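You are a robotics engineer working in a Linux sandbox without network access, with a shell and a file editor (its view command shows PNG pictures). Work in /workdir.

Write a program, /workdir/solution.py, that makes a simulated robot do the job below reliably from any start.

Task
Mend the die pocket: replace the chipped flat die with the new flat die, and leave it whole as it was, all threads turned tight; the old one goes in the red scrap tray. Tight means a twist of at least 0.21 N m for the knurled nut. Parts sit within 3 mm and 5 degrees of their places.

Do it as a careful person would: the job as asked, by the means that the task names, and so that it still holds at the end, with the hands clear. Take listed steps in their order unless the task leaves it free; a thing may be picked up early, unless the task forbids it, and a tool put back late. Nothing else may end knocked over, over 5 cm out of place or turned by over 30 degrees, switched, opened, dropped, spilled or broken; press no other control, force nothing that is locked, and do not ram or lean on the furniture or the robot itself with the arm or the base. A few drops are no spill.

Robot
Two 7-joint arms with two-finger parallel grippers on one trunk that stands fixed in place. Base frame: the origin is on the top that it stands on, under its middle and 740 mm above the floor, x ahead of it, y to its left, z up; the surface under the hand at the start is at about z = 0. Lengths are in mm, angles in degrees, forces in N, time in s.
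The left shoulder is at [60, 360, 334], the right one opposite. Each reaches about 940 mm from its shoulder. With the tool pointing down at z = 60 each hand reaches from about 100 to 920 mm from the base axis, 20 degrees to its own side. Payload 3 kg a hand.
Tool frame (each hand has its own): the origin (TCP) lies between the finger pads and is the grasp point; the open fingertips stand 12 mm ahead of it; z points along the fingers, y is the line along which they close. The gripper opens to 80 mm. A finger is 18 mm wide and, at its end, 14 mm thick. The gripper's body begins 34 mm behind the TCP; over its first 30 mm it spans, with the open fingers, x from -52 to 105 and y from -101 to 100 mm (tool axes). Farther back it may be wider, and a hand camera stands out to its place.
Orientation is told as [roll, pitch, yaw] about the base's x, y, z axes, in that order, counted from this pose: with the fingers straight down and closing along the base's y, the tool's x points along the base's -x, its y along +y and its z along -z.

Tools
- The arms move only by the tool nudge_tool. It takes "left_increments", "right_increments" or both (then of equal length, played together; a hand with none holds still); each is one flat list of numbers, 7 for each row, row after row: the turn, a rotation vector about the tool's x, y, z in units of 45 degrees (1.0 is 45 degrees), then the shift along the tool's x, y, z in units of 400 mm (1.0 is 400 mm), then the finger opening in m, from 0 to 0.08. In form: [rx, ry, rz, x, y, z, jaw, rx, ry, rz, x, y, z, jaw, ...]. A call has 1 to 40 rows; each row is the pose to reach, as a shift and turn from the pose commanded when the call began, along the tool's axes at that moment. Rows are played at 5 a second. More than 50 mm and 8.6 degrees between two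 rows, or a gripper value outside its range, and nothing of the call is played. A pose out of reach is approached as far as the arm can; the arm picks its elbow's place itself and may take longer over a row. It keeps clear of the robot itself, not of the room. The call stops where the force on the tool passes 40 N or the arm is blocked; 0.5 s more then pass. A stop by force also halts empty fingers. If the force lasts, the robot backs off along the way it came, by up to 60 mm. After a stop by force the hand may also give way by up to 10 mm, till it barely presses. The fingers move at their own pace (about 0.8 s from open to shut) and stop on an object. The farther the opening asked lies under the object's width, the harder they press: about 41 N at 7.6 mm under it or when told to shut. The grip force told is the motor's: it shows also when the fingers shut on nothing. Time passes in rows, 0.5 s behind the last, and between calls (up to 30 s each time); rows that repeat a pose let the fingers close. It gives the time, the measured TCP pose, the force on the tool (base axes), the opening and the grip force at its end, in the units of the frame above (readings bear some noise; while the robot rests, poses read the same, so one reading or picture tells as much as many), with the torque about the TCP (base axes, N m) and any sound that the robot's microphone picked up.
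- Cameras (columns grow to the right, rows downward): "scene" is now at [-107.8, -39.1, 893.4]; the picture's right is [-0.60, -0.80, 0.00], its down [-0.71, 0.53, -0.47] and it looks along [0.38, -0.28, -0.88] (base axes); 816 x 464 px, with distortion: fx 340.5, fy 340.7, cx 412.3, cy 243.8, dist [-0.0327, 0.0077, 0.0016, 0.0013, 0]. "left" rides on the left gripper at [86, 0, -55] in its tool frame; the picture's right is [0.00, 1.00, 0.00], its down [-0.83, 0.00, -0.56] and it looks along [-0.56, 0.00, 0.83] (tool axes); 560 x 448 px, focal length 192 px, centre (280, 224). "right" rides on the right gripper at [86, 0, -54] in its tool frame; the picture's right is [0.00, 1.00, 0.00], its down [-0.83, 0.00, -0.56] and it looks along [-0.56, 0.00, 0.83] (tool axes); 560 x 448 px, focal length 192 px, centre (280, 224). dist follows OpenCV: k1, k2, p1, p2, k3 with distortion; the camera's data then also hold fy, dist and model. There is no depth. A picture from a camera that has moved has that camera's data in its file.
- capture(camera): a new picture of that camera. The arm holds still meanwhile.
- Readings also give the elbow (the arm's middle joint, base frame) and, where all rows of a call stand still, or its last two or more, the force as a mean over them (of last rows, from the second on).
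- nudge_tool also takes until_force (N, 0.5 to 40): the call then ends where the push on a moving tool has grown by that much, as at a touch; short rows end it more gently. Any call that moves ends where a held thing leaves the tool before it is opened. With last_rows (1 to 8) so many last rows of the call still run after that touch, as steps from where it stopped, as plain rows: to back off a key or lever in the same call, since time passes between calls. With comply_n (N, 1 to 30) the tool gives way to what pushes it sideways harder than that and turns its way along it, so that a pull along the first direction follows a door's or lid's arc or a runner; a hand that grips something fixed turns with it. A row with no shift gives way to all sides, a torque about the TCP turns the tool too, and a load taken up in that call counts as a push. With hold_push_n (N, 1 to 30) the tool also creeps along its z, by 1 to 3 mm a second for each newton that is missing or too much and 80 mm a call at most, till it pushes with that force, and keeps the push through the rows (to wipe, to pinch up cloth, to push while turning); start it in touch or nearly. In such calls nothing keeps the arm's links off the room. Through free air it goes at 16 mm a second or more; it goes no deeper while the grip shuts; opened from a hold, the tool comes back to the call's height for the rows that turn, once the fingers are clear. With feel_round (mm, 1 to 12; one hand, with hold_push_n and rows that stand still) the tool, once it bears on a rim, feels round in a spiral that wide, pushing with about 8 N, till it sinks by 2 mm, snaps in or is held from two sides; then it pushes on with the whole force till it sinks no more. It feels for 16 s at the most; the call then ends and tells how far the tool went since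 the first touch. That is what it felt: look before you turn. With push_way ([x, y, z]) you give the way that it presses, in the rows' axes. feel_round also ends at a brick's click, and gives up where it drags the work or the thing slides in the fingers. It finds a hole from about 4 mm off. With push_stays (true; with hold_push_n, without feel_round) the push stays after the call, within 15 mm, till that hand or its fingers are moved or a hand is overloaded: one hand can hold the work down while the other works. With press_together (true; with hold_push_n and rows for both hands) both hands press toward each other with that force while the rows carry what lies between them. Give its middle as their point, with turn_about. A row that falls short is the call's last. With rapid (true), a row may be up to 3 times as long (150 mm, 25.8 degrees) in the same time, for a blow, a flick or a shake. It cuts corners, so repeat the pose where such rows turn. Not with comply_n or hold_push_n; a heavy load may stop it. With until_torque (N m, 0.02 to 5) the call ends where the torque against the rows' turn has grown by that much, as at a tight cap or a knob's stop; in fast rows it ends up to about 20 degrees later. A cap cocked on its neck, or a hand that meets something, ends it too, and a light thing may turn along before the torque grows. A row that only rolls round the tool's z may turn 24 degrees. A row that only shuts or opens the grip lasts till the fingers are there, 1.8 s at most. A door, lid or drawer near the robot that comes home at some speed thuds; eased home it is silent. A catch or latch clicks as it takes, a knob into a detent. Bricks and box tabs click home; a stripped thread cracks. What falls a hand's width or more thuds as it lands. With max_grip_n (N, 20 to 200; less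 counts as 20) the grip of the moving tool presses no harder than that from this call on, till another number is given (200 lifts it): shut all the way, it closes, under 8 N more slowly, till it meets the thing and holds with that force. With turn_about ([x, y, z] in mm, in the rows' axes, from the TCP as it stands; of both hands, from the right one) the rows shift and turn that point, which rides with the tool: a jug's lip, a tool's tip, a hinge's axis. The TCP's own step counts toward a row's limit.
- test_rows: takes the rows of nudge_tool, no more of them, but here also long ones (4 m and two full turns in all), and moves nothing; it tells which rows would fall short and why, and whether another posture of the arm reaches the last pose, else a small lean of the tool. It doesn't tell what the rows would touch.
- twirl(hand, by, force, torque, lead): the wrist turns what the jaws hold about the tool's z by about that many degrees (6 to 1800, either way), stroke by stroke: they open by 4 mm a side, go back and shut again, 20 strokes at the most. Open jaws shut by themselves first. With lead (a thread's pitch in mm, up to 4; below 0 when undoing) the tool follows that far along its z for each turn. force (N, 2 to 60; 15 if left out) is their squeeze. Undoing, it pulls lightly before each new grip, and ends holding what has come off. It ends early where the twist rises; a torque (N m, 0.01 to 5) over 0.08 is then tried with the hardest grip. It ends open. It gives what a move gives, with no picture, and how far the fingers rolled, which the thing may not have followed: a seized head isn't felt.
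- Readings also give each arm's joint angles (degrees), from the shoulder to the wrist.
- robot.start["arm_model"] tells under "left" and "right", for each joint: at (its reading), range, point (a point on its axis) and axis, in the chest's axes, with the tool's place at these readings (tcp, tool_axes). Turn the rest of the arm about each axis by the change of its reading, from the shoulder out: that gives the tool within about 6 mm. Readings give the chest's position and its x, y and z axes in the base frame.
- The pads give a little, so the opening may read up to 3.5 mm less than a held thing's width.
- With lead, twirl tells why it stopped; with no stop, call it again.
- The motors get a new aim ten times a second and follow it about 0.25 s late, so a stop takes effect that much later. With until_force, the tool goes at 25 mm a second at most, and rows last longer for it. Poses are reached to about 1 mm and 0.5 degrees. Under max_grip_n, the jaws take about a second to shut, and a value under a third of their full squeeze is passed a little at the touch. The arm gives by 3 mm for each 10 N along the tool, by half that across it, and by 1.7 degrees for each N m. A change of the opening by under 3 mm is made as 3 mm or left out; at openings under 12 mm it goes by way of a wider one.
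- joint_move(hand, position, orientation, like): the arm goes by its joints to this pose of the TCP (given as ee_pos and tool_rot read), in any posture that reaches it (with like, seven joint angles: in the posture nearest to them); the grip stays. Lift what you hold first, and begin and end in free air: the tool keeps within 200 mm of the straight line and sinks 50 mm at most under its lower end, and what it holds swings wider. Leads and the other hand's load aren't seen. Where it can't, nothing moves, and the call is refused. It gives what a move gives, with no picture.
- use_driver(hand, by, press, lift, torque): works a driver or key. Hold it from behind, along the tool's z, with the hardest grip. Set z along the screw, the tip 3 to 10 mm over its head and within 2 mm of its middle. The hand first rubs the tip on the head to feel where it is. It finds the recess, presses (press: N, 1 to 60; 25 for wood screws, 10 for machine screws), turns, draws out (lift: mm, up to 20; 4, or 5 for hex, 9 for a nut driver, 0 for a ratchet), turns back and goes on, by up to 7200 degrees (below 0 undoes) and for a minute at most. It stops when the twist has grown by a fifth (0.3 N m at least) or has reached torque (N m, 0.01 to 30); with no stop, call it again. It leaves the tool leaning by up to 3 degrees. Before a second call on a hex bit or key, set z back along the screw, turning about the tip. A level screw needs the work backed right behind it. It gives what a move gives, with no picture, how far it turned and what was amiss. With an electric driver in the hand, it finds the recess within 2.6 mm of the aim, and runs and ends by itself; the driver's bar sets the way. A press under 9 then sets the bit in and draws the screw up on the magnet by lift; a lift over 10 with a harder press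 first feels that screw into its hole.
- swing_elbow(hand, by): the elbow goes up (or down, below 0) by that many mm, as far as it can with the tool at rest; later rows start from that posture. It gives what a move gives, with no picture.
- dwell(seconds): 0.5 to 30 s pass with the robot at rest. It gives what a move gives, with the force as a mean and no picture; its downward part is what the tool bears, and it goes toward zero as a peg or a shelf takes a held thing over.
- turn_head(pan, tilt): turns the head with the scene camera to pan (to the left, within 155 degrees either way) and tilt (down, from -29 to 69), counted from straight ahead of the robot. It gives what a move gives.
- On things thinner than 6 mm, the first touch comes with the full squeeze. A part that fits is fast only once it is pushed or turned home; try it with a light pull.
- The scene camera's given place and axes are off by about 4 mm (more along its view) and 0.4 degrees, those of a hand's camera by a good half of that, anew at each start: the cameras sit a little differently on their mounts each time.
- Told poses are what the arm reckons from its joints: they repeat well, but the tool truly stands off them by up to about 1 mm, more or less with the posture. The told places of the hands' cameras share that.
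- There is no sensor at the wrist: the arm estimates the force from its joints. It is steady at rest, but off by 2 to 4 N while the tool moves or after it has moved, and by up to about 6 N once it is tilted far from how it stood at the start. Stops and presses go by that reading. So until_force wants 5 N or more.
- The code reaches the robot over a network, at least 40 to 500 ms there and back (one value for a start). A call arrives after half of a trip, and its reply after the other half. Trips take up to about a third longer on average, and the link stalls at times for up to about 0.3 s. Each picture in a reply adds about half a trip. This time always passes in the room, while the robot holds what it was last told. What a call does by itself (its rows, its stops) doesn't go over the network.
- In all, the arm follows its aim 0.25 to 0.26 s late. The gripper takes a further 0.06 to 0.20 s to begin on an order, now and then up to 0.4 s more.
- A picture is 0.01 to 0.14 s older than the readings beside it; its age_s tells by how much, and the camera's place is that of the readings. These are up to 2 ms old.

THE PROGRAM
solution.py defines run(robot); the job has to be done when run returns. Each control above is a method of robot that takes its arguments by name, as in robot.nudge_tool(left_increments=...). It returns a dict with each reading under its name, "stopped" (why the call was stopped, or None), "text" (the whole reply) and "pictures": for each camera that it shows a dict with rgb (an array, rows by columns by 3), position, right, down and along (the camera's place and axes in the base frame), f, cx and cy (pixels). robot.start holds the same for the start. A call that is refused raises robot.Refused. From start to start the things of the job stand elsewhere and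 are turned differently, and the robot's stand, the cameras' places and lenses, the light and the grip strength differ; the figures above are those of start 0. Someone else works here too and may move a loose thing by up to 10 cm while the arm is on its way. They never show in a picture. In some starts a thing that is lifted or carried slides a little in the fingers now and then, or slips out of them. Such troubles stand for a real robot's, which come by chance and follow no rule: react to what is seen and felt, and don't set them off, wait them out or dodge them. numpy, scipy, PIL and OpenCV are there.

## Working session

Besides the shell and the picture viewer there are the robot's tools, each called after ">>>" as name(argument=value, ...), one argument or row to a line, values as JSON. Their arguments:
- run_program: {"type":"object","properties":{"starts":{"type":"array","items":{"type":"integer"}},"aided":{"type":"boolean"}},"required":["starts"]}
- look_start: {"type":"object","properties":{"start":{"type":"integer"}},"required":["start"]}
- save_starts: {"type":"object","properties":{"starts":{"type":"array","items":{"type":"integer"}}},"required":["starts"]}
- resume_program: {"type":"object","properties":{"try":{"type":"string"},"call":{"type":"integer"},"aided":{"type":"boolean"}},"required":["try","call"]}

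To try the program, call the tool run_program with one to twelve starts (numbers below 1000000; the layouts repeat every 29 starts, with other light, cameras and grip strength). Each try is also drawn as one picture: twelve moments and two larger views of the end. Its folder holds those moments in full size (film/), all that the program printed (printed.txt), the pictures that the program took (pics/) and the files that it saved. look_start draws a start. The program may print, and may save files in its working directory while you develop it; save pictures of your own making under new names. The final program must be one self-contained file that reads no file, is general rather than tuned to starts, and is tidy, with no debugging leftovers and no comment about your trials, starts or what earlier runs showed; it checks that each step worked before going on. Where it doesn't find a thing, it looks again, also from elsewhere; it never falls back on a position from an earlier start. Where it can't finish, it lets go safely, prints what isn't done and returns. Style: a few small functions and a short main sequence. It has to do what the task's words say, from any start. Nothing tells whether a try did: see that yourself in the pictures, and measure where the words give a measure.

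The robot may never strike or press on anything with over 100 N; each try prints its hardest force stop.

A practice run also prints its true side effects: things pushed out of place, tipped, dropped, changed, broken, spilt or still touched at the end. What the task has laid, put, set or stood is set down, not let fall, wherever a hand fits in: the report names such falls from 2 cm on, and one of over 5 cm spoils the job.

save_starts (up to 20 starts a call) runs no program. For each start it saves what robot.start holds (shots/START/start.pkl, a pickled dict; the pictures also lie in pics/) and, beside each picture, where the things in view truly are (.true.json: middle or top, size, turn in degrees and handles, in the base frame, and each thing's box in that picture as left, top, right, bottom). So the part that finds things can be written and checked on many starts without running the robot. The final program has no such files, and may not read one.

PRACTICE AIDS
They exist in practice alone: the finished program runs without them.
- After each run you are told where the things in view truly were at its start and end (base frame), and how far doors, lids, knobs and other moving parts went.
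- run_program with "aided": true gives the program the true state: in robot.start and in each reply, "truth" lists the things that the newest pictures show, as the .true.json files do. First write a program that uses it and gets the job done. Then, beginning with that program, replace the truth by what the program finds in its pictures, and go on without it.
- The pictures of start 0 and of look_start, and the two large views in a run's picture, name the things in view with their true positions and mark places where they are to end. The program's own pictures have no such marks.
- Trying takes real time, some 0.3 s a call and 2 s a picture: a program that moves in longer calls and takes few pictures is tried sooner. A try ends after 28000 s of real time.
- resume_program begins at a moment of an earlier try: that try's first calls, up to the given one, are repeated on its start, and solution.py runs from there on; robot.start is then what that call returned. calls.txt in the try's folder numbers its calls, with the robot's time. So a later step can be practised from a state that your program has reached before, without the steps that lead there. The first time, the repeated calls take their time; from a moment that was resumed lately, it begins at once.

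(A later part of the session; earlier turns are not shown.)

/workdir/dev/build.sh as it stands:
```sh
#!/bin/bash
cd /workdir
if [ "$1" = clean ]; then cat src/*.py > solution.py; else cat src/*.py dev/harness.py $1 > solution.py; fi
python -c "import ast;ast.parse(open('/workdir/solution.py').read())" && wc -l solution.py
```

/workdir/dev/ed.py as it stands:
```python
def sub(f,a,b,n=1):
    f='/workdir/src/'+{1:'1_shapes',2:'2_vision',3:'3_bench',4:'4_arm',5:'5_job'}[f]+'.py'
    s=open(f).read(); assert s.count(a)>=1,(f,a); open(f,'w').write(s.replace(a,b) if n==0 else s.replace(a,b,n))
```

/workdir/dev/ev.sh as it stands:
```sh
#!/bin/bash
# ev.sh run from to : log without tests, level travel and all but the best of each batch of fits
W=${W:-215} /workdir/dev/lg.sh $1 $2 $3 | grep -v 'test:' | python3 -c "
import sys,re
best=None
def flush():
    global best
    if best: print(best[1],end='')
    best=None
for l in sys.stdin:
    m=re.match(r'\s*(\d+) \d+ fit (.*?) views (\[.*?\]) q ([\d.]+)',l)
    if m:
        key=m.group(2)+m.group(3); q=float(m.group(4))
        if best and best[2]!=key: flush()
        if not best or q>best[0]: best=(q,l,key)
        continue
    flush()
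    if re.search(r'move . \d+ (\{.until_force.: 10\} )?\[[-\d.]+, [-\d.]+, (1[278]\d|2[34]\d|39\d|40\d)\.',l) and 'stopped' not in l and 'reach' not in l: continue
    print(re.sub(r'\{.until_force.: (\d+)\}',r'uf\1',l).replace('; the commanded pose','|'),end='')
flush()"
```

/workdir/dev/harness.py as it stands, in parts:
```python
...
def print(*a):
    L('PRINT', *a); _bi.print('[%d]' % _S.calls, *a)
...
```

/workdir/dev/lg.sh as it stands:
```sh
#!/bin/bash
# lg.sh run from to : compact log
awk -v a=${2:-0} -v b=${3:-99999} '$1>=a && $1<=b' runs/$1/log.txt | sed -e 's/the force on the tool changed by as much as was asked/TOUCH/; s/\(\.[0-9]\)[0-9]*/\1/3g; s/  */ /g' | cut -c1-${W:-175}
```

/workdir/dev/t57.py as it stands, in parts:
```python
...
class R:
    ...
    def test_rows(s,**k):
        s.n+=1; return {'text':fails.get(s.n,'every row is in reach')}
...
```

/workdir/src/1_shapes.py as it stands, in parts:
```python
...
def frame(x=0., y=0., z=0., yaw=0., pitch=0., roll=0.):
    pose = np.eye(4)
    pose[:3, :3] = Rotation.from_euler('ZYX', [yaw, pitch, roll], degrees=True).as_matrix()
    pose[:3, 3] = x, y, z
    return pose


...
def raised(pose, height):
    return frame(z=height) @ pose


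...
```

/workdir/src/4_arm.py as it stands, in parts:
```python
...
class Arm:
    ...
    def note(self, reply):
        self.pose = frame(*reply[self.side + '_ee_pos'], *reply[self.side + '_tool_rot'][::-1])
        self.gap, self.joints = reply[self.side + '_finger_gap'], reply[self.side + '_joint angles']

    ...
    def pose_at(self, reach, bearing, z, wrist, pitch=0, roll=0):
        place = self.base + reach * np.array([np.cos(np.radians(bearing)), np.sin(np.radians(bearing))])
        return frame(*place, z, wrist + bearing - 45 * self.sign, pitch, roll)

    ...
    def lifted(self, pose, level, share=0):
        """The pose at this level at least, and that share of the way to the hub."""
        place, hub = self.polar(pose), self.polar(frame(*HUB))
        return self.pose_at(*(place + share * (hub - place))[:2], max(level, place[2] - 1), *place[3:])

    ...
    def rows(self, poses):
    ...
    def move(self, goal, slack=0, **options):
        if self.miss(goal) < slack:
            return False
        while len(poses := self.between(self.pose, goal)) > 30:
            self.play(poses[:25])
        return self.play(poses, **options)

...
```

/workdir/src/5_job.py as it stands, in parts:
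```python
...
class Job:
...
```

>>> run_program(
  starts=[28,57,86,115,14,43,8,9],
  aided=true,
)

```text
start 28: the program ran to its end; ended at 771 s after 2561 calls; force stops 0; side effects: dp die is still touched; picture: runs/039_start28/film.png
truly, at the start (base frame, mm): die pocket middle [181.0, -90.0, 37.0], turned -121.0 degrees; flat die middle [65.0, -240.0, 17.0], turned -20.0 degrees; die clamp middle [212.0, -70.0, 56.0], turned -121.0 degrees; die clamp middle [178.0, -127.0, 56.0], turned -121.0 degrees; knurled nut middle [211.0, -70.0, 70.0], turned -121.0 degrees; knurled nut middle [178.0, -127.0, 70.0], turned -121.0 degrees; chipped flat die middle [175.0, -87.0, 33.0], turned -121.0 degrees; red scrap tray top [300.0, 130.0, 4.0], turned -90.0 degrees; leaflet middle [543.0, -13.0, 133.0], turned -95.0 degrees; leaflet middle [841.0, -120.0, 133.0], turned 90.0 degrees; job card middle [820.0, -560.0, 0.0], turned 77.0 degrees; job card middle [560.0, 320.0, 0.0], turned -103.0 degrees; scrap tray middle [300.0, 130.0, 15.0], turned -90.0 degrees
truly, at the end (base frame, mm): die pocket middle [181.0, -90.0, 37.0], turned -121.0 degrees; flat die middle [167.0, -208.0, 17.0], turned -24.0 degrees; die clamp middle [178.0, -127.0, 56.0], turned -121.0 degrees; knurled nut middle [178.0, -127.0, 70.0], turned -121.0 degrees; chipped flat die middle [175.0, -87.0, 33.0], turned -121.0 degrees; scrap tray middle [300.0, 130.0, 15.0], turned -90.0 degrees; leaflet middle [543.0, -13.0, 133.0], turned -95.0 degrees
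in: the hand finds no way there.
[1717] Trying again: the hand finds no way there.
[1791] Trying again: the hand finds no way there.
[1865] Trying again: the hand finds no way there.
[1939] Trying again: the hand finds no way there.
[2013] Trying again: the hand finds no way there.
[2087] Trying again: the hand finds no way there.
[2161] Trying again: the hand finds no way there.
[2235] Trying again: the hand finds no way there.
[2309] Trying again: the hand finds no way there.
[2383] Trying again: the hand finds no way there.
[2383] GIVEUP it failed again and again
[2387] Trying again: the hand finds no way there.
[2393] Trying again: the hand finds no way there.
[2399] Trying again: the hand finds no way there.
[2405] Trying again: the hand finds no way there.
[2411] Trying again: the hand finds no way there.
[2417] Trying again: the hand finds no way there.
[2423] Trying again: the hand finds no way there.
[2429] Trying again: the hand finds no way there.
[2435] Trying again: the hand finds no way there.
[2441] Trying again: the hand finds no way there.
[2447] Trying again: the hand finds no way there.
[2453] Trying again: the hand finds no way there.
[2459] Trying again: the hand finds no way there.
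[2465] Trying again: the hand finds no way there.
[2471] Trying again: the hand finds no way there.
[2477] Trying again: the hand finds no way there.
[2483] Trying again: the hand finds no way there.
[2489] Trying again: the hand finds no way there.
[2495] Trying again: the hand finds no way there.
[2501] Trying again: the hand finds no way there.
[2507] Trying again: the hand finds no way there.
[2513] Trying again: the hand finds no way there.
[2519] Trying again: the hand finds no way there.
[2525] Trying again: the hand finds no way there.
[2531] Trying again: the hand finds no way there.
[2537] Trying again: the hand finds no way there.
[2543] Trying again: the hand finds no way there.
[2549] Trying again: the hand finds no way there.
[2555] Trying again: the hand finds no way there.
[2561] Trying again: the hand finds no way there.
Traceback (most recent call last):
  File "solution.py", line 1386, in run
    try: _run(_Robot(robot))
         ~~~~^^^^^^^^^^^^^^^
  File "solution.py", line 1408, in _run
    job.persist(job.withdraw)
    ~~~~~~~~~~~^^^^^^^^^^^^^^
  File "solution.py", line 1157, in persist
    raise GiveUp('it failed again and again')
<run_path>.GiveUp: it failed again and again

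calls 2561 views 42 tests 2288 clock 770 wall 912 cpu 42

start 57: the program ran to its end; ended at 722 s after 2562 calls; force stops 0; side effects: none; picture: runs/039_start57/film.png
truly, at the start (base frame, mm): die pocket middle [181.0, -90.0, 37.0], turned -121.0 degrees; flat die middle [65.0, -240.0, 17.0], turned -20.0 degrees; die clamp middle [212.0, -70.0, 56.0], turned -121.0 degrees; die clamp middle [178.0, -127.0, 56.0], turned -121.0 degrees; knurled nut middle [211.0, -70.0, 70.0], turned -121.0 degrees; knurled nut middle [178.0, -127.0, 70.0], turned -121.0 degrees; chipped flat die middle [175.0, -87.0, 33.0], turned -121.0 degrees; red scrap tray top [300.0, 130.0, 4.0], turned -90.0 degrees; leaflet middle [543.0, -13.0, 133.0], turned -95.0 degrees; leaflet middle [841.0, -120.0, 133.0], turned 90.0 degrees; job card middle [820.0, -560.0, 0.0], turned 77.0 degrees; job card middle [560.0, 320.0, 0.0], turned -103.0 degrees; scrap tray middle [300.0, 130.0, 15.0], turned -90.0 degrees
truly, at the end (base frame, mm): die pocket middle [181.0, -90.0, 37.0], turned -121.0 degrees; flat die middle [165.0, -206.0, 17.0], turned -20.0 degrees; die clamp middle [178.0, -127.0, 56.0], turned -121.0 degrees; knurled nut middle [178.0, -127.0, 70.0], turned -121.0 degrees; chipped flat die middle [175.0, -87.0, 33.0], turned -121.0 degrees; scrap tray middle [300.0, 130.0, 15.0], turned -90.0 degrees; leaflet middle [543.0, -13.0, 133.0], turned -95.0 degrees
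in: the hand finds no way there.
[1718] Trying again: the hand finds no way there.
[1792] Trying again: the hand finds no way there.
[1866] Trying again: the hand finds no way there.
[1940] Trying again: the hand finds no way there.
[2014] Trying again: the hand finds no way there.
[2088] Trying again: the hand finds no way there.
[2162] Trying again: the hand finds no way there.
[2236] Trying again: the hand finds no way there.
[2310] Trying again: the hand finds no way there.
[2384] Trying again: the hand finds no way there.
[2384] GIVEUP it failed again and again
[2388] Trying again: the hand finds no way there.
[2394] Trying again: the hand finds no way there.
[2400] Trying again: the hand finds no way there.
[2406] Trying again: the hand finds no way there.
[2412] Trying again: the hand finds no way there.
[2418] Trying again: the hand finds no way there.
[2424] Trying again: the hand finds no way there.
[2430] Trying again: the hand finds no way there.
[2436] Trying again: the hand finds no way there.
[2442] Trying again: the hand finds no way there.
[2448] Trying again: the hand finds no way there.
[2454] Trying again: the hand finds no way there.
[2460] Trying again: the hand finds no way there.
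[2466] Trying again: the hand finds no way there.
[2472] Trying again: the hand finds no way there.
[2478] Trying again: the hand finds no way there.
[2484] Trying again: the hand finds no way there.
[2490] Trying again: the hand finds no way there.
[2496] Trying again: the hand finds no way there.
[2502] Trying again: the hand finds no way there.
[2508] Trying again: the hand finds no way there.
[2514] Trying again: the hand finds no way there.
[2520] Trying again: the hand finds no way there.
[2526] Trying again: the hand finds no way there.
[2532] Trying again: the hand finds no way there.
[2538] Trying again: the hand finds no way there.
[2544] Trying again: the hand finds no way there.
[2550] Trying again: the hand finds no way there.
[2556] Trying again: the hand finds no way there.
[2562] Trying again: the hand finds no way there.
Traceback (most recent call last):
  File "solution.py", line 1386, in run
    try: _run(_Robot(robot))
         ~~~~^^^^^^^^^^^^^^^
  File "solution.py", line 1408, in _run
    job.persist(job.withdraw)
    ~~~~~~~~~~~^^^^^^^^^^^^^^
  File "solution.py", line 1157, in persist
    raise GiveUp('it failed again and again')
<run_path>.GiveUp: it failed again and again

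calls 2562 views 42 tests 2288 clock 722 wall 846 cpu 42

start 86: the program ran to its end; ended at 1025 s after 2562 calls; force stops 0; side effects: none; picture: runs/039_start86/film.png
truly, at the start (base frame, mm): die pocket middle [181.0, -90.0, 37.0], turned -121.0 degrees; flat die middle [65.0, -240.0, 17.0], turned -20.0 degrees; die clamp middle [212.0, -70.0, 56.0], turned -121.0 degrees; die clamp middle [178.0, -127.0, 56.0], turned -121.0 degrees; knurled nut middle [211.0, -70.0, 70.0], turned -121.0 degrees; knurled nut middle [178.0, -127.0, 70.0], turned -121.0 degrees; chipped flat die middle [175.0, -87.0, 33.0], turned -121.0 degrees; red scrap tray top [300.0, 130.0, 4.0], turned -90.0 degrees; leaflet middle [543.0, -13.0, 133.0], turned -95.0 degrees; leaflet middle [841.0, -120.0, 133.0], turned 90.0 degrees; job card middle [820.0, -560.0, 0.0], turned 77.0 degrees; job card middle [560.0, 320.0, 0.0], turned -103.0 degrees; scrap tray middle [300.0, 130.0, 15.0], turned -90.0 degrees
truly, at the end (base frame, mm): die pocket middle [181.0, -90.0, 37.0], turned -121.0 degrees; flat die middle [167.0, -206.0, 17.0], turned -21.0 degrees; die clamp middle [178.0, -127.0, 56.0], turned -121.0 degrees; knurled nut middle [178.0, -127.0, 70.0], turned -121.0 degrees; chipped flat die middle [175.0, -87.0, 33.0], turned -121.0 degrees; scrap tray middle [300.0, 130.0, 15.0], turned -90.0 degrees; leaflet middle [543.0, -13.0, 133.0], turned -95.0 degrees
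n: the hand finds no way there.
[1718] Trying again: the hand finds no way there.
[1792] Trying again: the hand finds no way there.
[1866] Trying again: the hand finds no way there.
[1940] Trying again: the hand finds no way there.
[2014] Trying again: the hand finds no way there.
[2088] Trying again: the hand finds no way there.
[2162] Trying again: the hand finds no way there.
[2236] Trying again: the hand finds no way there.
[2310] Trying again: the hand finds no way there.
[2384] Trying again: the hand finds no way there.
[2384] GIVEUP it failed again and again
[2388] Trying again: the hand finds no way there.
[2394] Trying again: the hand finds no way there.
[2400] Trying again: the hand finds no way there.
[2406] Trying again: the hand finds no way there.
[2412] Trying again: the hand finds no way there.
[2418] Trying again: the hand finds no way there.
[2424] Trying again: the hand finds no way there.
[2430] Trying again: the hand finds no way there.
[2436] Trying again: the hand finds no way there.
[2442] Trying again: the hand finds no way there.
[2448] Trying again: the hand finds no way there.
[2454] Trying again: the hand finds no way there.
[2460] Trying again: the hand finds no way there.
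[2466] Trying again: the hand finds no way there.
[2472] Trying again: the hand finds no way there.
[2478] Trying again: the hand finds no way there.
[2484] Trying again: the hand finds no way there.
[2490] Trying again: the hand finds no way there.
[2496] Trying again: the hand finds no way there.
[2502] Trying again: the hand finds no way there.
[2508] Trying again: the hand finds no way there.
[2514] Trying again: the hand finds no way there.
[2520] Trying again: the hand finds no way there.
[2526] Trying again: the hand finds no way there.
[2532] Trying again: the hand finds no way there.
[2538] Trying again: the hand finds no way there.
[2544] Trying again: the hand finds no way there.
[2550] Trying again: the hand finds no way there.
[2556] Trying again: the hand finds no way there.
[2562] Trying again: the hand finds no way there.
Traceback (most recent call last):
  File "solution.py", line 1386, in run
    try: _run(_Robot(robot))
         ~~~~^^^^^^^^^^^^^^^
  File "solution.py", line 1408, in _run
    job.persist(job.withdraw)
    ~~~~~~~~~~~^^^^^^^^^^^^^^
  File "solution.py", line 1157, in persist
    raise GiveUp('it failed again and again')
<run_path>.GiveUp: it failed again and again

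calls 2562 views 42 tests 2288 clock 1024 wall 900 cpu 41

start 115: the program ran to its end; ended at 562 s after 787 calls; force stops 0; side effects: none; picture: runs/039_start115/film.png
truly, at the start (base frame, mm): die pocket middle [181.0, -90.0, 37.0], turned -121.0 degrees; flat die middle [65.0, -240.0, 17.0], turned -20.0 degrees; die clamp middle [212.0, -70.0, 56.0], turned -121.0 degrees; die clamp middle [178.0, -127.0, 56.0], turned -121.0 degrees; knurled nut middle [211.0, -70.0, 70.0], turned -121.0 degrees; knurled nut middle [178.0, -127.0, 70.0], turned -121.0 degrees; chipped flat die middle [175.0, -87.0, 33.0], turned -121.0 degrees; red scrap tray top [300.0, 130.0, 4.0], turned -90.0 degrees; leaflet middle [543.0, -13.0, 133.0], turned -95.0 degrees; leaflet middle [841.0, -120.0, 133.0], turned 90.0 degrees; job card middle [820.0, -560.0, 0.0], turned 77.0 degrees; scrap tray middle [300.0, 130.0, 15.0], turned -90.0 degrees; job card middle [560.0, 320.0, 0.0], turned -103.0 degrees
truly, at the end (base frame, mm): die pocket middle [181.0, -90.0, 37.0], turned -121.0 degrees; flat die middle [158.0, -197.0, 10.0], turned -18.0 degrees; die clamp middle [212.0, -70.0, 56.0], turned -121.0 degrees; die clamp middle [178.0, -127.0, 56.0], turned -121.0 degrees; knurled nut middle [178.0, -127.0, 70.0], turned -121.0 degrees; chipped flat die middle [175.0, -87.0, 33.0], turned -121.0 degrees; red scrap tray top [300.0, 130.0, 4.0], turned -90.0 degrees; scrap tray middle [300.0, 130.0, 15.0], turned -90.0 degrees; leaflet middle [543.0, -13.0, 133.0], turned -95.0 degrees
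e hand finds no way there.
[509] Trying again: the hand finds no way there.
[519] Trying again: the hand finds no way there.
[529] Trying again: the hand finds no way there.
[539] Trying again: the hand finds no way there.
[549] Trying again: the hand finds no way there.
[559] Trying again: the hand finds no way there.
[569] Trying again: the hand finds no way there.
[579] Trying again: the hand finds no way there.
[589] Trying again: the hand finds no way there.
[599] Trying again: the hand finds no way there.
[609] Trying again: the hand finds no way there.
[609] GIVEUP it failed again and again
[613] Trying again: the hand finds no way there.
[619] Trying again: the hand finds no way there.
[625] Trying again: the hand finds no way there.
[631] Trying again: the hand finds no way there.
[637] Trying again: the hand finds no way there.
[643] Trying again: the hand finds no way there.
[649] Trying again: the hand finds no way there.
[655] Trying again: the hand finds no way there.
[661] Trying again: the hand finds no way there.
[667] Trying again: the hand finds no way there.
[673] Trying again: the hand finds no way there.
[679] Trying again: the hand finds no way there.
[685] Trying again: the hand finds no way there.
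[691] Trying again: the hand finds no way there.
[697] Trying again: the hand finds no way there.
[703] Trying again: the hand finds no way there.
[709] Trying again: the hand finds no way there.
[715] Trying again: the hand finds no way there.
[721] Trying again: the hand finds no way there.
[727] Trying again: the hand finds no way there.
[733] Trying again: the hand finds no way there.
[739] Trying again: the hand finds no way there.
[745] Trying again: the hand finds no way there.
[751] Trying again: the hand finds no way there.
[757] Trying again: the hand finds no way there.
[763] Trying again: the hand finds no way there.
[769] Trying again: the hand finds no way there.
[775] Trying again: the hand finds no way there.
[781] Trying again: the hand finds no way there.
[787] Trying again: the hand finds no way there.
Traceback (most recent call last):
  File "solution.py", line 1386, in run
    try: _run(_Robot(robot))
         ~~~~^^^^^^^^^^^^^^^
  File "solution.py", line 1408, in _run
    job.persist(job.withdraw)
    ~~~~~~~~~~~^^^^^^^^^^^^^^
  File "solution.py", line 1157, in persist
    raise GiveUp('it failed again and again')
<run_path>.GiveUp: it failed again and again

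calls 787 views 44 tests 502 clock 561 wall 485 cpu 40

start 14: the program ran to its end; ended at 264 s after 214 calls; force stops 0; side effects: none; picture: runs/039_start14/film.png
truly, at the start (base frame, mm): die pocket middle [276.0, 0.0, 37.0], turned -138.0 degrees; flat die middle [187.0, -292.0, 17.0], turned 127.0 degrees; die clamp middle [311.0, 10.0, 56.0], turned -138.0 degrees; die clamp middle [263.0, -35.0, 56.0], turned -138.0 degrees; knurled nut middle [311.0, 11.0, 70.0], turned -138.0 degrees; knurled nut middle [262.0, -34.0, 70.0], turned -138.0 degrees; chipped flat die middle [272.0, 5.0, 33.0], turned -138.0 degrees; red scrap tray top [400.0, 180.0, 4.0], turned -90.0 degrees; job card middle [660.0, 370.0, 0.0], turned -103.0 degrees; leaflet middle [591.0, 64.0, 133.0], turned -98.0 degrees; scrap tray middle [400.0, 180.0, 15.0], turned -90.0 degrees
truly, at the end (base frame, mm): die pocket middle [276.0, 0.0, 37.0], turned -138.0 degrees; flat die middle [398.0, 195.0, 21.0], turned -114.0 degrees; die clamp middle [311.0, 10.0, 56.0], turned -138.0 degrees; die clamp middle [263.0, -35.0, 56.0], turned -138.0 degrees; knurled nut middle [311.0, 11.0, 70.0], turned -138.0 degrees; knurled nut middle [262.0, -34.0, 70.0], turned -138.0 degrees; chipped flat die middle [272.0, 5.0, 33.0], turned -138.0 degrees; red scrap tray top [400.0, 180.0, 4.0], turned -90.0 degrees; scrap tray middle [400.0, 180.0, 15.0], turned -90.0 degrees; leaflet middle [591.0, 64.0, 133.0], turned -98.0 degrees; job card middle [660.0, 370.0, 0.0], turned -103.0 degrees
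[197] die in tray
e 1150, in persist
    if step(*arguments):
       ~~~~^^^^^^^^^^^^
  File "solution.py", line 1379, in g
    return f(self, *a, **k)
  File "solution.py", line 1259, in return_tray
    hold = self.choose_shove(home)
  File "solution.py", line 1379, in g
    return f(self, *a, **k)
  File "solution.py", line 1239, in choose_shove
    holds = [frame(yaw=yaw) @ frame(along, tray.half[yaw % 180 == 0] - 3, 8) @ flip
                              ~~~~~^^^^^^^^^^^^^^^^^^^^^^^^^^^^^^^^^^^^^^^^^
  File "solution.py", line 30, in frame
    pose[:3, 3] = x, y, z
    ~~~~^^^^^^^
ValueError: setting an array element with a sequence. The requested array would exceed the maximum number of dimension of 1.

calls 214 views 27 tests 126 clock 263 wall 217 cpu 9

start 43: the program ran to its end; ended at 170 s after 215 calls; force stops 0; side effects: none; picture: runs/039_start43/film.png
truly, at the start (base frame, mm): die pocket middle [276.0, 0.0, 37.0], turned -138.0 degrees; flat die middle [187.0, -292.0, 17.0], turned 127.0 degrees; die clamp middle [311.0, 10.0, 56.0], turned -138.0 degrees; die clamp middle [263.0, -35.0, 56.0], turned -138.0 degrees; knurled nut middle [311.0, 10.0, 70.0], turned -138.0 degrees; knurled nut middle [262.0, -34.0, 70.0], turned -138.0 degrees; chipped flat die middle [272.0, 4.0, 33.0], turned -138.0 degrees; red scrap tray top [400.0, 180.0, 4.0], turned -90.0 degrees; leaflet middle [591.0, 64.0, 133.0], turned -98.0 degrees; job card middle [660.0, 370.0, 0.0], turned -103.0 degrees; scrap tray middle [400.0, 180.0, 15.0], turned -90.0 degrees; leaflet middle [941.0, -70.0, 133.0], turned 90.0 degrees
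truly, at the end (base frame, mm): die pocket middle [276.0, 0.0, 37.0], turned -138.0 degrees; flat die middle [401.0, 179.0, 21.0], turned 90.0 degrees; die clamp middle [311.0, 10.0, 56.0], turned -138.0 degrees; die clamp middle [263.0, -35.0, 56.0], turned -138.0 degrees; knurled nut middle [311.0, 10.0, 70.0], turned -138.0 degrees; knurled nut middle [262.0, -34.0, 70.0], turned -138.0 degrees; chipped flat die middle [272.0, 4.0, 33.0], turned -138.0 degrees; red scrap tray top [400.0, 180.0, 4.0], turned -90.0 degrees; scrap tray middle [400.0, 180.0, 15.0], turned -90.0 degrees; leaflet middle [591.0, 64.0, 133.0], turned -98.0 degrees; job card middle [660.0, 370.0, 0.0], turned -103.0 degrees
[198] die in tray
e 1150, in persist
    if step(*arguments):
       ~~~~^^^^^^^^^^^^
  File "solution.py", line 1379, in g
    return f(self, *a, **k)
  File "solution.py", line 1259, in return_tray
    hold = self.choose_shove(home)
  File "solution.py", line 1379, in g
    return f(self, *a, **k)
  File "solution.py", line 1239, in choose_shove
    holds = [frame(yaw=yaw) @ frame(along, tray.half[yaw % 180 == 0] - 3, 8) @ flip
                              ~~~~~^^^^^^^^^^^^^^^^^^^^^^^^^^^^^^^^^^^^^^^^^
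  File "solution.py", line 30, in frame
    pose[:3, 3] = x, y, z
    ~~~~^^^^^^^
ValueError: setting an array element with a sequence. The requested array would exceed the maximum number of dimension of 1.

calls 215 views 22 tests 144 clock 170 wall 153 cpu 10

start 8: the program ran to its end; ended at 167 s after 104 calls; force stops 0; side effects: none; picture: runs/039_start8/film.png
truly, at the start (base frame, mm): die pocket middle [237.0, -116.0, 37.0], turned -106.0 degrees; flat die middle [448.0, -421.0, 17.0], turned -17.0 degrees; die clamp middle [263.0, -89.0, 56.0], turned -106.0 degrees; die clamp middle [245.0, -152.0, 56.0], turned -106.0 degrees; knurled nut middle [262.0, -88.0, 70.0], turned -106.0 degrees; knurled nut middle [244.0, -152.0, 70.0], turned -106.0 degrees; chipped flat die middle [232.0, -114.0, 33.0], turned -106.0 degrees; red scrap tray top [400.0, 80.0, 4.0], turned -90.0 degrees; leaflet middle [643.0, -174.0, 133.0], turned -92.0 degrees; scrap tray middle [400.0, 80.0, 15.0], turned -90.0 degrees; job card middle [660.0, 270.0, 0.0], turned -103.0 degrees
truly, at the end (base frame, mm): die pocket middle [237.0, -116.0, 37.0], turned -106.0 degrees; flat die middle [400.0, 82.0, 21.0], turned 91.0 degrees; die clamp middle [263.0, -89.0, 56.0], turned -106.0 degrees; die clamp middle [245.0, -152.0, 56.0], turned -106.0 degrees; knurled nut middle [262.0, -88.0, 70.0], turned -106.0 degrees; knurled nut middle [244.0, -152.0, 70.0], turned -106.0 degrees; chipped flat die middle [232.0, -114.0, 33.0], turned -106.0 degrees; red scrap tray top [400.0, 80.0, 4.0], turned -90.0 degrees; scrap tray middle [400.0, 80.0, 15.0], turned -90.0 degrees; job card middle [660.0, 270.0, 0.0], turned -103.0 degrees; leaflet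 middle [643.0, -174.0, 133.0], turned -92.0 degrees
[87] die in tray
e 1150, in persist
    if step(*arguments):
       ~~~~^^^^^^^^^^^^
  File "solution.py", line 1379, in g
    return f(self, *a, **k)
  File "solution.py", line 1259, in return_tray
    hold = self.choose_shove(home)
  File "solution.py", line 1379, in g
    return f(self, *a, **k)
  File "solution.py", line 1239, in choose_shove
    holds = [frame(yaw=yaw) @ frame(along, tray.half[yaw % 180 == 0] - 3, 8) @ flip
                              ~~~~~^^^^^^^^^^^^^^^^^^^^^^^^^^^^^^^^^^^^^^^^^
  File "solution.py", line 30, in frame
    pose[:3, 3] = x, y, z
    ~~~~^^^^^^^
ValueError: setting an array element with a sequence. The requested array would exceed the maximum number of dimension of 1.

calls 104 views 22 tests 40 clock 167 wall 139 cpu 17

start 9: the program ran to its end; ended at 199 s after 143 calls; force stops 0; side effects: none; picture: runs/039_start9/film.png
truly, at the start (base frame, mm): die pocket middle [97.0, -150.0, 37.0], turned -72.0 degrees; flat die middle [409.0, -42.0, 17.0], turned -10.0 degrees; die clamp middle [103.0, -114.0, 56.0], turned -72.0 degrees; die clamp middle [123.0, -176.0, 56.0], turned -72.0 degrees; knurled nut middle [102.0, -114.0, 70.0], turned -72.0 degrees; knurled nut middle [122.0, -177.0, 70.0], turned -72.0 degrees; chipped flat die middle [91.0, -152.0, 33.0], turned -72.0 degrees; red scrap tray top [400.0, 180.0, 4.0], turned -90.0 degrees; leaflet middle [622.0, -110.0, 133.0], turned -94.0 degrees
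truly, at the end (base frame, mm): die pocket middle [97.0, -150.0, 37.0], turned -72.0 degrees; flat die middle [401.0, 181.0, 21.0], turned -90.0 degrees; die clamp middle [103.0, -114.0, 56.0], turned -72.0 degrees; die clamp middle [123.0, -176.0, 56.0], turned -72.0 degrees; knurled nut middle [102.0, -114.0, 70.0], turned -72.0 degrees; knurled nut middle [122.0, -177.0, 70.0], turned -72.0 degrees; chipped flat die middle [91.0, -152.0, 33.0], turned -72.0 degrees; red scrap tray top [400.0, 180.0, 4.0], turned -90.0 degrees; scrap tray middle [400.0, 180.0, 15.0], turned -90.0 degrees; job card middle [660.0, 370.0, 0.0], turned -103.0 degrees; leaflet middle [622.0, -110.0, 133.0], turned -94.0 degrees
[101] Trying again: the new die slipped out of the fingers.
[126] die in tray
e 1150, in persist
    if step(*arguments):
       ~~~~^^^^^^^^^^^^
  File "solution.py", line 1379, in g
    return f(self, *a, **k)
  File "solution.py", line 1259, in return_tray
    hold = self.choose_shove(home)
  File "solution.py", line 1379, in g
    return f(self, *a, **k)
  File "solution.py", line 1239, in choose_shove
    holds = [frame(yaw=yaw) @ frame(along, tray.half[yaw % 180 == 0] - 3, 8) @ flip
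                              ~~~~~^^^^^^^^^^^^^^^^^^^^^^^^^^^^^^^^^^^^^^^^^
  File "solution.py", line 30, in frame
    pose[:3, 3] = x, y, z
    ~~~~^^^^^^^
ValueError: setting an array element with a sequence. The requested array would exceed the maximum number of dimension of 1.

calls 143 views 30 tests 55 clock 199 wall 131 cpu 12
```

```bash
cd /workdir && W=250 dev/ev.sh 039_start57 60 330 | head -40; W=250 dev/lg.sh 039_start57 2380 2396 | cut -c1-250
```

```text
 163 123 move l 3 uf10 [33.9, -229.5, 88.6] [-20.2, -29.8, -89.8] F [1.4, -0.1, 2.3] Mz 0.0 gap 0.0 31.7 J 88 28 7 123 93 15 -91 
 164 125 move l 8 uf6 [34.3, -228.4, 52.4] [-20.1, -29.9, -90.3] F [-2.0, -1.0, 1.1] Mz 0.2 gap 0.0 32.6 J 87 33 7 120 100 15 -99 stopped in row 2 (left hand): TOUCH| now lies on the row's line, as far along as the t
 165 131 move l 26 {'hold_push_n': 10, 'push_way': [0.4984877397538302, 0.29791747197647284, 0.8]} [130.4, -202.5, 46.5] [0.1, -0.4, -90.0] F [-3.4, -1.7, 4.7] Mz -0.0 gap 0.0 31.4 J 112 36 -28 121 32 30 -29 
 165 131 BACK_OFF new die
 166 132 move l 2 [131.5, -201.3, 48.6] [0.1, -0.4, -89.9] F [-1.0, -2.1, -0.6] Mz -0.0 gap 0.0 31.9 J 112 35 -28 121 32 30 -29 left hand out of reach, approached as far as the arm can: row 1 (row 1: the arm would meet the other arm; short by 17.0 mm
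 167 133 move l 2 [131.4, -201.4, 48.5] [0.1, -0.4, -89.9] F [-0.9, -1.9, -0.6] Mz -0.0 gap 28.0 0.1 J 112 35 -28 121 32 30 -29 
 168 133 fit new die views [13] q 0.14 (162.3 -211.0 17.0 | -26.3 0.0 -0.0) moved [0.7 3.5 0. ] ERR [-2.7 -5. -0. ] yaw -6.3 tilt 0 
 168 133 FIND new die (131.4 -201.4 48.5 | -89.9 -0.4 0.1)
 236 133 OVERVIEW
 238 133 PRINT Trying again: the hand finds no way there.
 238 133 BACK_OFF new die
 239 147 move l 2 [131.4, -201.4, 48.5] [0.1, -0.4, -89.9] F [-0.8, -2.0, -0.5] Mz -0.1 gap 36.0 0.0 J 112 35 -28 121 32 30 -29 
 240 148 move l 2 [131.4, -201.4, 48.5] [0.1, -0.4, -89.9] F [-0.9, -2.0, -0.6] Mz -0.1 gap 36.0 0.0 J 112 35 -28 121 32 30 -29 left hand out of reach, approached as far as the arm can: row 1 (row 1: the arm would meet the other arm; short by 21.0 mm
 241 149 move l 2 [131.4, -201.4, 48.5] [0.1, -0.4, -89.9] F [-0.9, -2.0, -0.5] Mz -0.1 gap 36.0 0.1 J 112 35 -28 121 32 30 -29 
 242 149 fit new die views [14] q 0.11 (161.9 -213.1 17.0 | -23.8 0.0 0.0) moved [0.2 1.4 0. ] ERR [-3.1 -7.1 -0. ] yaw -3.8 tilt 0 
 242 149 FIND new die (131.4 -201.4 48.5 | -89.9 -0.4 0.1)
 310 149 OVERVIEW
 312 149 PRINT Trying again: the hand finds no way there.
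 312 149 BACK_OFF new die
 313 163 move l 2 [131.4, -201.4, 48.5] [0.1, -0.4, -89.9] F [-0.9, -2.0, -0.6] Mz -0.1 gap 44.0 0.1 J 112 35 -28 121 32 30 -29 
 314 164 move l 2 [131.4, -201.4, 48.5] [0.1, -0.4, -89.9] F [-0.9, -1.9, -0.6] Mz -0.1 gap 44.0 0.0 J 112 35 -28 121 32 30 -29 left hand out of reach, approached as far as the arm can: row 1 (row 1: the arm would meet the other arm; short by 21.0 mm
 315 164 move l 2 [131.4, -201.4, 48.5] [0.1, -0.4, -89.9] F [-1.0, -1.9, -0.6] Mz -0.1 gap 44.0 0.0 J 112 35 -28 121 32 30 -29 
 316 164 fit new die views [15] q 0.39 (164.6 -206.6 17.0 | -20.7 0.0 0.0) moved [2.9 7.9 0. ] ERR [-0.4 -0.6 -0. ] yaw -0.7 tilt 0 
 316 164 FIND new die (131.4 -201.4 48.5 | -89.9 -0.4 0.1)
2380 584 test: left hand would fall short: row 1 (row 1: the arm would meet the other arm; short by 77.0 mm and 0.0 degrees; another posture of the arm reaches the last pose)
2381 584 test: left hand would fall short: row 1, 2 (row 1: the arm would meet the other arm; short by 132.0 mm and 0.0 degrees; another posture of the arm reaches the last pose)
2382 584 test: left hand would fall short: row 1 (row 1: the arm would meet the other arm; short by 77.0 mm and 0.0 degrees; another posture of the arm reaches the last pose)
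2382 584 OVERVIEW
2383 584 test: left hand would fall short: row 1, 2, 3 (row 1: the arm would meet the other arm; short by 176.0 mm and 0.0 degrees; another posture of the arm reaches the last pose)
2384 584 test: left hand would fall short: row 1 (row 1: the arm would meet the other arm; short by 77.0 mm and 0.0 degrees; another posture of the arm reaches the last pose)
2384 584 PRINT Trying again: the hand finds no way there.
2384 584 PRINT GIVEUP it failed again and again
2384 584 WITHDRAW
2384 584 BACK_OFF
2385 598 move l 2 [131.4, -201.4, 48.5] [0.1, -0.4, -89.9] F [-0.7, -2.2, -0.6] Mz -0.1 gap 80.0 0.2 J 112 35 -28 121 32 30 -29 
2386 598 move l 2 [131.4, -201.4, 48.5] [0.1, -0.4, -89.9] F [-0.9, -2.3, -0.6] Mz -0.1 gap 80.0 0.0 J 112 35 -28 121 32 30 -29 left hand out of reach, approached as far as the arm can: row 1 (row 1: the arm would meet the other arm; short by 21.0 mm
2387 598 test: left hand would fall short: row 1, 2, 3 (row 1: the arm would meet the other arm; short by 176.0 mm and 0.0 degrees; another posture of the arm reaches the last pose)
2388 598 test: left hand would fall short: row 1 (row 1: the arm would meet the other arm; short by 77.0 mm and 0.0 degrees; another posture of the arm reaches the last pose)
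2388 598 PRINT Trying again: the hand finds no way there.
2388 598 BACK_OFF
2389 600 move l 2 [131.4, -201.4, 48.5] [0.1, -0.4, -89.9] F [-0.7, -2.3, -0.5] Mz -0.1 gap 80.0 0.0 J 112 35 -28 121 32 30 -29 
2390 601 move l 2 [131.4, -201.4, 48.5] [0.1, -0.4, -89.9] F [-0.7, -2.3, -0.6] Mz -0.1 gap 80.0 0.1 J 112 35 -28 121 32 30 -29 left hand out of reach, approached as far as the arm can: row 1 (row 1: the arm would meet the other arm; short by 21.0 mm
2390 601 WITHDRAW
2390 601 BACK_OFF
2391 602 move l 2 [131.4, -201.4, 48.5] [0.1, -0.4, -89.9] F [-0.8, -2.3, -0.6] Mz -0.1 gap 80.0 0.0 J 112 35 -28 121 32 30 -29 
2392 603 move l 2 [131.4, -201.4, 48.5] [0.1, -0.4, -89.9] F [-0.7, -2.2, -0.5] Mz -0.1 gap 80.0 0.1 J 112 35 -28 121 32 30 -29 left hand out of reach, approached as far as the arm can: row 1 (row 1: the arm would meet the other arm; short by 21.0 mm
2393 603 test: left hand would fall short: row 1, 2, 3 (row 1: the arm would meet the other arm; short by 176.0 mm and 0.0 degrees; another posture of the arm reaches the last pose)
2394 603 test: left hand would fall short: row 1 (row 1: the arm would meet the other arm; short by 77.0 mm and 0.0 degrees; another posture of the arm reaches the last pose)
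2394 603 PRINT Trying again: the hand finds no way there.
2394 603 BACK_OFF
2395 604 move l 2 [131.4, -201.4, 48.5] [0.1, -0.4, -89.9] F [-0.7, -2.2, -0.5] Mz -0.1 gap 80.0 0.0 J 112 35 -28 121 32 30 -29 
2396 605 move l 2 [131.4, -201.4, 48.5] [0.1, -0.4, -89.9] F [-0.8, -2.2, -0.6] Mz -0.1 gap 80.0 0.1 J 112 35 -28 121 32 30 -29 left hand out of reach, approached as far as the arm can: row 1 (row 1: the arm would meet the other arm; short by 21.0 mm
2396 605 WITHDRAW
2396 605 BACK_OFF
```

```bash
cd /workdir && W=250 dev/ev.sh 039_start115 100 330 | head -40; cat /tmp/simA.txt | grep -v '^  ' ; grep -v '^  ' /tmp/simB.txt
```

```text
 175 148 move l 3 uf10 [34.0, -228.6, 88.3] [0.0, -30.0, -105.1] F [0.2, -0.2, 0.4] Mz -0.0 gap 0.0 21.8 J 94 30 6 121 97 -0 -103 
 176 151 move l 8 uf6 [35.0, -229.6, 49.3] [0.0, -30.1, -105.1] F [0.2, 0.7, 1.2] Mz -0.0 gap 0.0 22.1 J 98 35 2 116 111 2 -117 stopped in row 5 (left hand): TOUCH| now lies on the row's line, as far along as the too
 177 155 move l 26 {'hold_push_n': 10, 'push_way': [0.5015107371594574, -0.0, 0.8]} [34.9, -164.8, 20.8] [0.0, -30.1, -105.1] F [-0.4, -0.4, 0.1] Mz 0.0 gap 0.0 22.1 J 104 33 -6 123 137 9 -141 stopped in row 21 (left hand): the arm was blocked (arm n
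 178 157 PRINT Trying again: stopped in row 21 (left hand): the arm was blocked (arm near the robot's body)| is now the measured one.
 178 157 BACK_OFF new die
 179 158 move l 2 [35.5, -164.1, 62.9] [-0.1, -30.1, -105.0] F [-0.3, 0.1, 0.3] Mz -0.0 gap 0.0 21.6 J 82 29 14 121 149 -1 -162 
 180 160 move l 2 [35.6, -164.4, 63.0] [0.0, -30.1, -105.0] F [-0.3, -0.2, 0.5] Mz -0.0 gap 28.0 0.1 J 82 29 14 121 149 -1 -162 
 181 160 fit new die views [13] q 0.15 (62.9 -235.5 17.0 | -18.1 0.0 0.0) moved [-3.3 4.9 0. ] ERR [-1.1 -9.5 7. ] yaw -2.1 tilt 90 
 181 160 FIND new die (35.6 -164.4 63.0 | -105.0 -30.1 0.0)
 222 190 fit new die views [14, 15, 16] q 0.81 (64.1 -226.6 10.0 | 163.9 0.0 90.0) moved [ 0.7 -0.3 0. ] ERR [ 0.1 -0.6 0. ] yaw 179.9 tilt 90 
 222 190 CHOOSE_GRIP new die scrap tray
 222 190 DRAG new die
 328 237 move l 3 uf10 [32.2, -216.9, 74.2] [0.0, -14.7, -89.7] F [0.0, -0.6, 0.2] Mz -0.0 gap 0.0 30.3 J 69 30 19 128 -42 12 35 
 329 240 move l 8 uf6 [32.4, -217.9, 34.5] [-0.1, -15.2, -90.2] F [-1.4, 0.4, 0.8] Mz -0.0 gap 0.0 31.1 J 74 35 13 125 -47 8 39 stopped in row 6 (left hand): TOUCH| now lies on the row's line, as far along as the too
 330 246 move l 26 {'hold_push_n': 10, 'push_way': [0.2621891786408647, 0.0016842706613622582, 0.9]} [127.5, -191.9, 32.4] [-0.1, -0.1, -90.1] F [-2.6, -2.4, 7.6] Mz 0.0 gap 0.0 31.5 J 54 36 26 122 -33 28 16 
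 330 246 BACK_OFF new die
0 left [1, 1, 1, 1, 1, 1, 1, 1, 1, 1] 14s max strain 72
1 left [1, 1, 1, 1, 1, 1, 1, 1, 1, 1] 23s max strain 0
2 left [1, 1, 1, 1, 1, 1, 1, 1, 1, 1] 60s max strain 3
3 left [1, 1, 1, 1, 1, 1, 1, 1, 1, 1] 24s max strain 2
4 left [1, 1, 1, 1, 1, 1, 1, 1, 1, 1] 17s max strain 54
5 no truth
6 left [1, 1, 1, 1, 1, 1, 1, 1, 1, 1] 19s max strain 4
7 left [1, 1, 1, 1, 1, 1, 1, 1, 1, 1] 17s max strain 72
8 left [1, 1, 1, 1, 1, 2, 1, 1, 1, 1] 16s max strain 4
9 no truth
10 left [1, 1, 1, 1, 1, 1, 1, 1, 1, 1] 17s max strain 50
11 left [1, 1, 1, 1, 1, 2, 1, 1, 1, 1] 17s max strain 43
12 left [1, 1, 1, 1, 1, 2, 1, 1, 1, 1] 17s max strain 68
13 left [1, 1, 1, 1, 1, 1, 1, 1, 1, 1] 20s max strain 9
14 left [1, 1, 1, 1, 1, 2, 1, 1, 1, 1] 18s max strain 49
15 right [1, 1, 1, 1, 1, 1, 1, 1, 1, 1] 21s max strain 29
16 left [1, 1, 1, 1, 1, 1, 1, 1, 1, 1] 20s max strain 16
17 right [1, 1, 1, 1, 1, 1, 1, 1, 1, 1] 61s max strain 46
18 right [1, 1, 1, 1, 1, 2, 1, 1, 1, 1] 21s max strain 68
19 left [1, 1, 1, 1, 1, 1, 1, 1, 1, 1] 20s max strain 41
20 left [1, 1, 1, 1, 1, 1, 1, 1, 1, 1] 17s max strain 2
21 left [1, 1, 1, 1, 1, 1, 1, 1, 1, 1] 17s max strain 5
22 left [1, 1, 1, 1, 1, 2, 1, 1, 1, 1] 16s max strain 48
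23 left [1, 1, 1, 1, 1, 1, 1, 1, 1, 1] 17s max strain 9
24 left [1, 1, 1, 1, 1, 1, 1, 1, 1, 1] 15s max strain 17
25 left [1, 1, 1, 1, 1, 1, 1, 1, 1, 1] 16s max strain 34
26 left [1, 1, 1, 1, 1, 1, 1, 1, 1, 1] 20s max strain 0
27 left [1, 1, 1, 1, 1, 1, 1, 1, 1, 1] 15s max strain 30
28 left [1, 1, 1, 1, 1, 2, 1, 1, 1, 1] 16s max strain 74
```

```bash
cd /workdir && python3 - <<'EOF'
import sys; sys.path.insert(0,'dev')
from ed import sub
sub(5,"tray.half[yaw % 180 == 0] - 3","tray.half[int(yaw % 180 == 0)] - 3")
EOF
sed -n '160,168p' runs/039_start57/calls.txt | cut -c1-150
cat > dev/p_stuck.py <<'EOF'
def _run(robot):
    robot.start.setdefault('arm_model', {'left': {'point': [[60, 360, 0]]}, 'right': {'point': [[60, -360, 0]]}})
    job = Job(robot); arm, other = job.arms
    def T(name, poses):
        t = robot.test_rows(**arm.rows(poses))['text']; print(name, 'OK' if 'every row' in t else t[27:110])
    def tests():
        p = arm.pose
        T('up', [raised(p, 42), raised(p, 80)])
        for s in (.1, .2): T('hub %.1f' % s, [arm.lifted(p, 90, s), arm.lifted(p, 125, s)])
        T('lean', [raised(p, 42) @ frame(pitch=-10), raised(p, 80) @ frame(pitch=-10)])
    print(arm.joints, other.joints); tests()
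    for name, pose in (('far', other.pose_at(560, -90, 350, -45)), ('back', other.pose_at(480, -114, 400, -45)), ('front', other.pose_at(480, -70, 400, -45))):
        other.move(pose); print(name, other.joints); tests()
    other.move(other.pose_at(480, -90, 400, -45))
    for by in (50, -100):
        arm.note(robot.swing_elbow(hand='left', by=by)); print('swing', by, arm.joints); tests()
EOF
dev/build.sh dev/p_stuck.py
```

```text
160 112.5 s test_rows
161 112.7 s test_rows
162 118.5 s nudge_tool
163 122.7 s nudge_tool
164 125.1 s nudge_tool
165 131.0 s nudge_tool
166 131.8 s nudge_tool
167 133.3 s nudge_tool
168 133.5 s capture
1405 solution.py
```

>>> resume_program(
  try="039_start57",
  call=167,
  aided=true,
)

```text
start 57: the program ran to its end; ended at 150 s after 30 calls; force stops 0; side effects: none; picture: runs/040_start57/film.png
truly, at the start (base frame, mm): die pocket middle [181.0, -90.0, 37.0], turned -121.0 degrees; flat die middle [65.0, -240.0, 17.0], turned -20.0 degrees; die clamp middle [212.0, -70.0, 56.0], turned -121.0 degrees; die clamp middle [178.0, -127.0, 56.0], turned -121.0 degrees; knurled nut middle [211.0, -70.0, 70.0], turned -121.0 degrees; knurled nut middle [178.0, -127.0, 70.0], turned -121.0 degrees; chipped flat die middle [175.0, -87.0, 33.0], turned -121.0 degrees; red scrap tray top [300.0, 130.0, 4.0], turned -90.0 degrees; leaflet middle [543.0, -13.0, 133.0], turned -95.0 degrees; leaflet middle [841.0, -120.0, 133.0], turned 90.0 degrees; job card middle [820.0, -560.0, 0.0], turned 77.0 degrees; job card middle [560.0, 320.0, 0.0], turned -103.0 degrees; scrap tray middle [300.0, 130.0, 15.0], turned -90.0 degrees
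truly, at the end (base frame, mm): die pocket middle [181.0, -90.0, 37.0], turned -121.0 degrees; flat die middle [165.0, -206.0, 17.0], turned -20.0 degrees; red scrap tray top [300.0, 130.0, 4.0], turned -90.0 degrees; scrap tray middle [300.0, 130.0, 15.0], turned -90.0 degrees; leaflet middle [543.0, -13.0, 133.0], turned -95.0 degrees
[0] [112.5, 35.3, -27.8, 121.3, 32.2, 30.2, -29.1] [-46.7, -18.8, -38.8, 123.9, -12.2, 71.3, 10.2]
[1] up  row 1, 2 (row 1: the arm would meet the other arm; short by 42.0 mm and 0.0 degree
[2] hub 0.1 OK
[3] hub 0.2 OK
[4] lean OK
[5] far [-44.9, 2.1, -45.6, 113.9, 1.8, 64.7, -1.2]
[6] up  row 1, 2 (row 1: the arm would meet the other arm; short by 33.0 mm and 0.0 degree
[7] hub 0.1 OK
[8] hub 0.2 OK
[9] lean OK
[10] back [-59.7, -22.5, -47.9, 123.7, -17.4, 72.5, 14.1]
[11] up  row 2 (row 2: the arm would meet the other arm; short by 39.0 mm and 0.0 degrees; 
[12] hub 0.1 OK
[13] hub 0.2 OK
[14] lean OK
[15] front [-44.9, -15.3, -22.9, 123.9, -6.3, 70.5, 5.0]
[16] up  row 1, 2 (row 1: the arm would meet the other arm; short by 42.0 mm and 0.0 degree
[17] hub 0.1 OK
[18] hub 0.2 OK
[19] lean OK
[21] swing 50 [105.3, 33.3, -20.8, 122.0, 24.1, 28.2, -23.7]
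[22] up  row 1, 2 (row 1: the arm would meet the other arm; short by 20.0 mm and 0.0 degree
[23] hub 0.1 OK
[24] hub 0.2 OK
[25] lean OK
[26] swing -100 [20.8, 61.5, 63.4, 117.0, -73.0, 55.2, 35.9]
[27] up  row 1, 2 (row 1: the arm would meet the other arm; short by 21.0 mm and 0.0 degree
[28] hub 0.1 OK
[29] hub 0.2 OK
[30] lean OK
calls 30 views 0 tests 24 clock 150 wall 91 cpu 0
```

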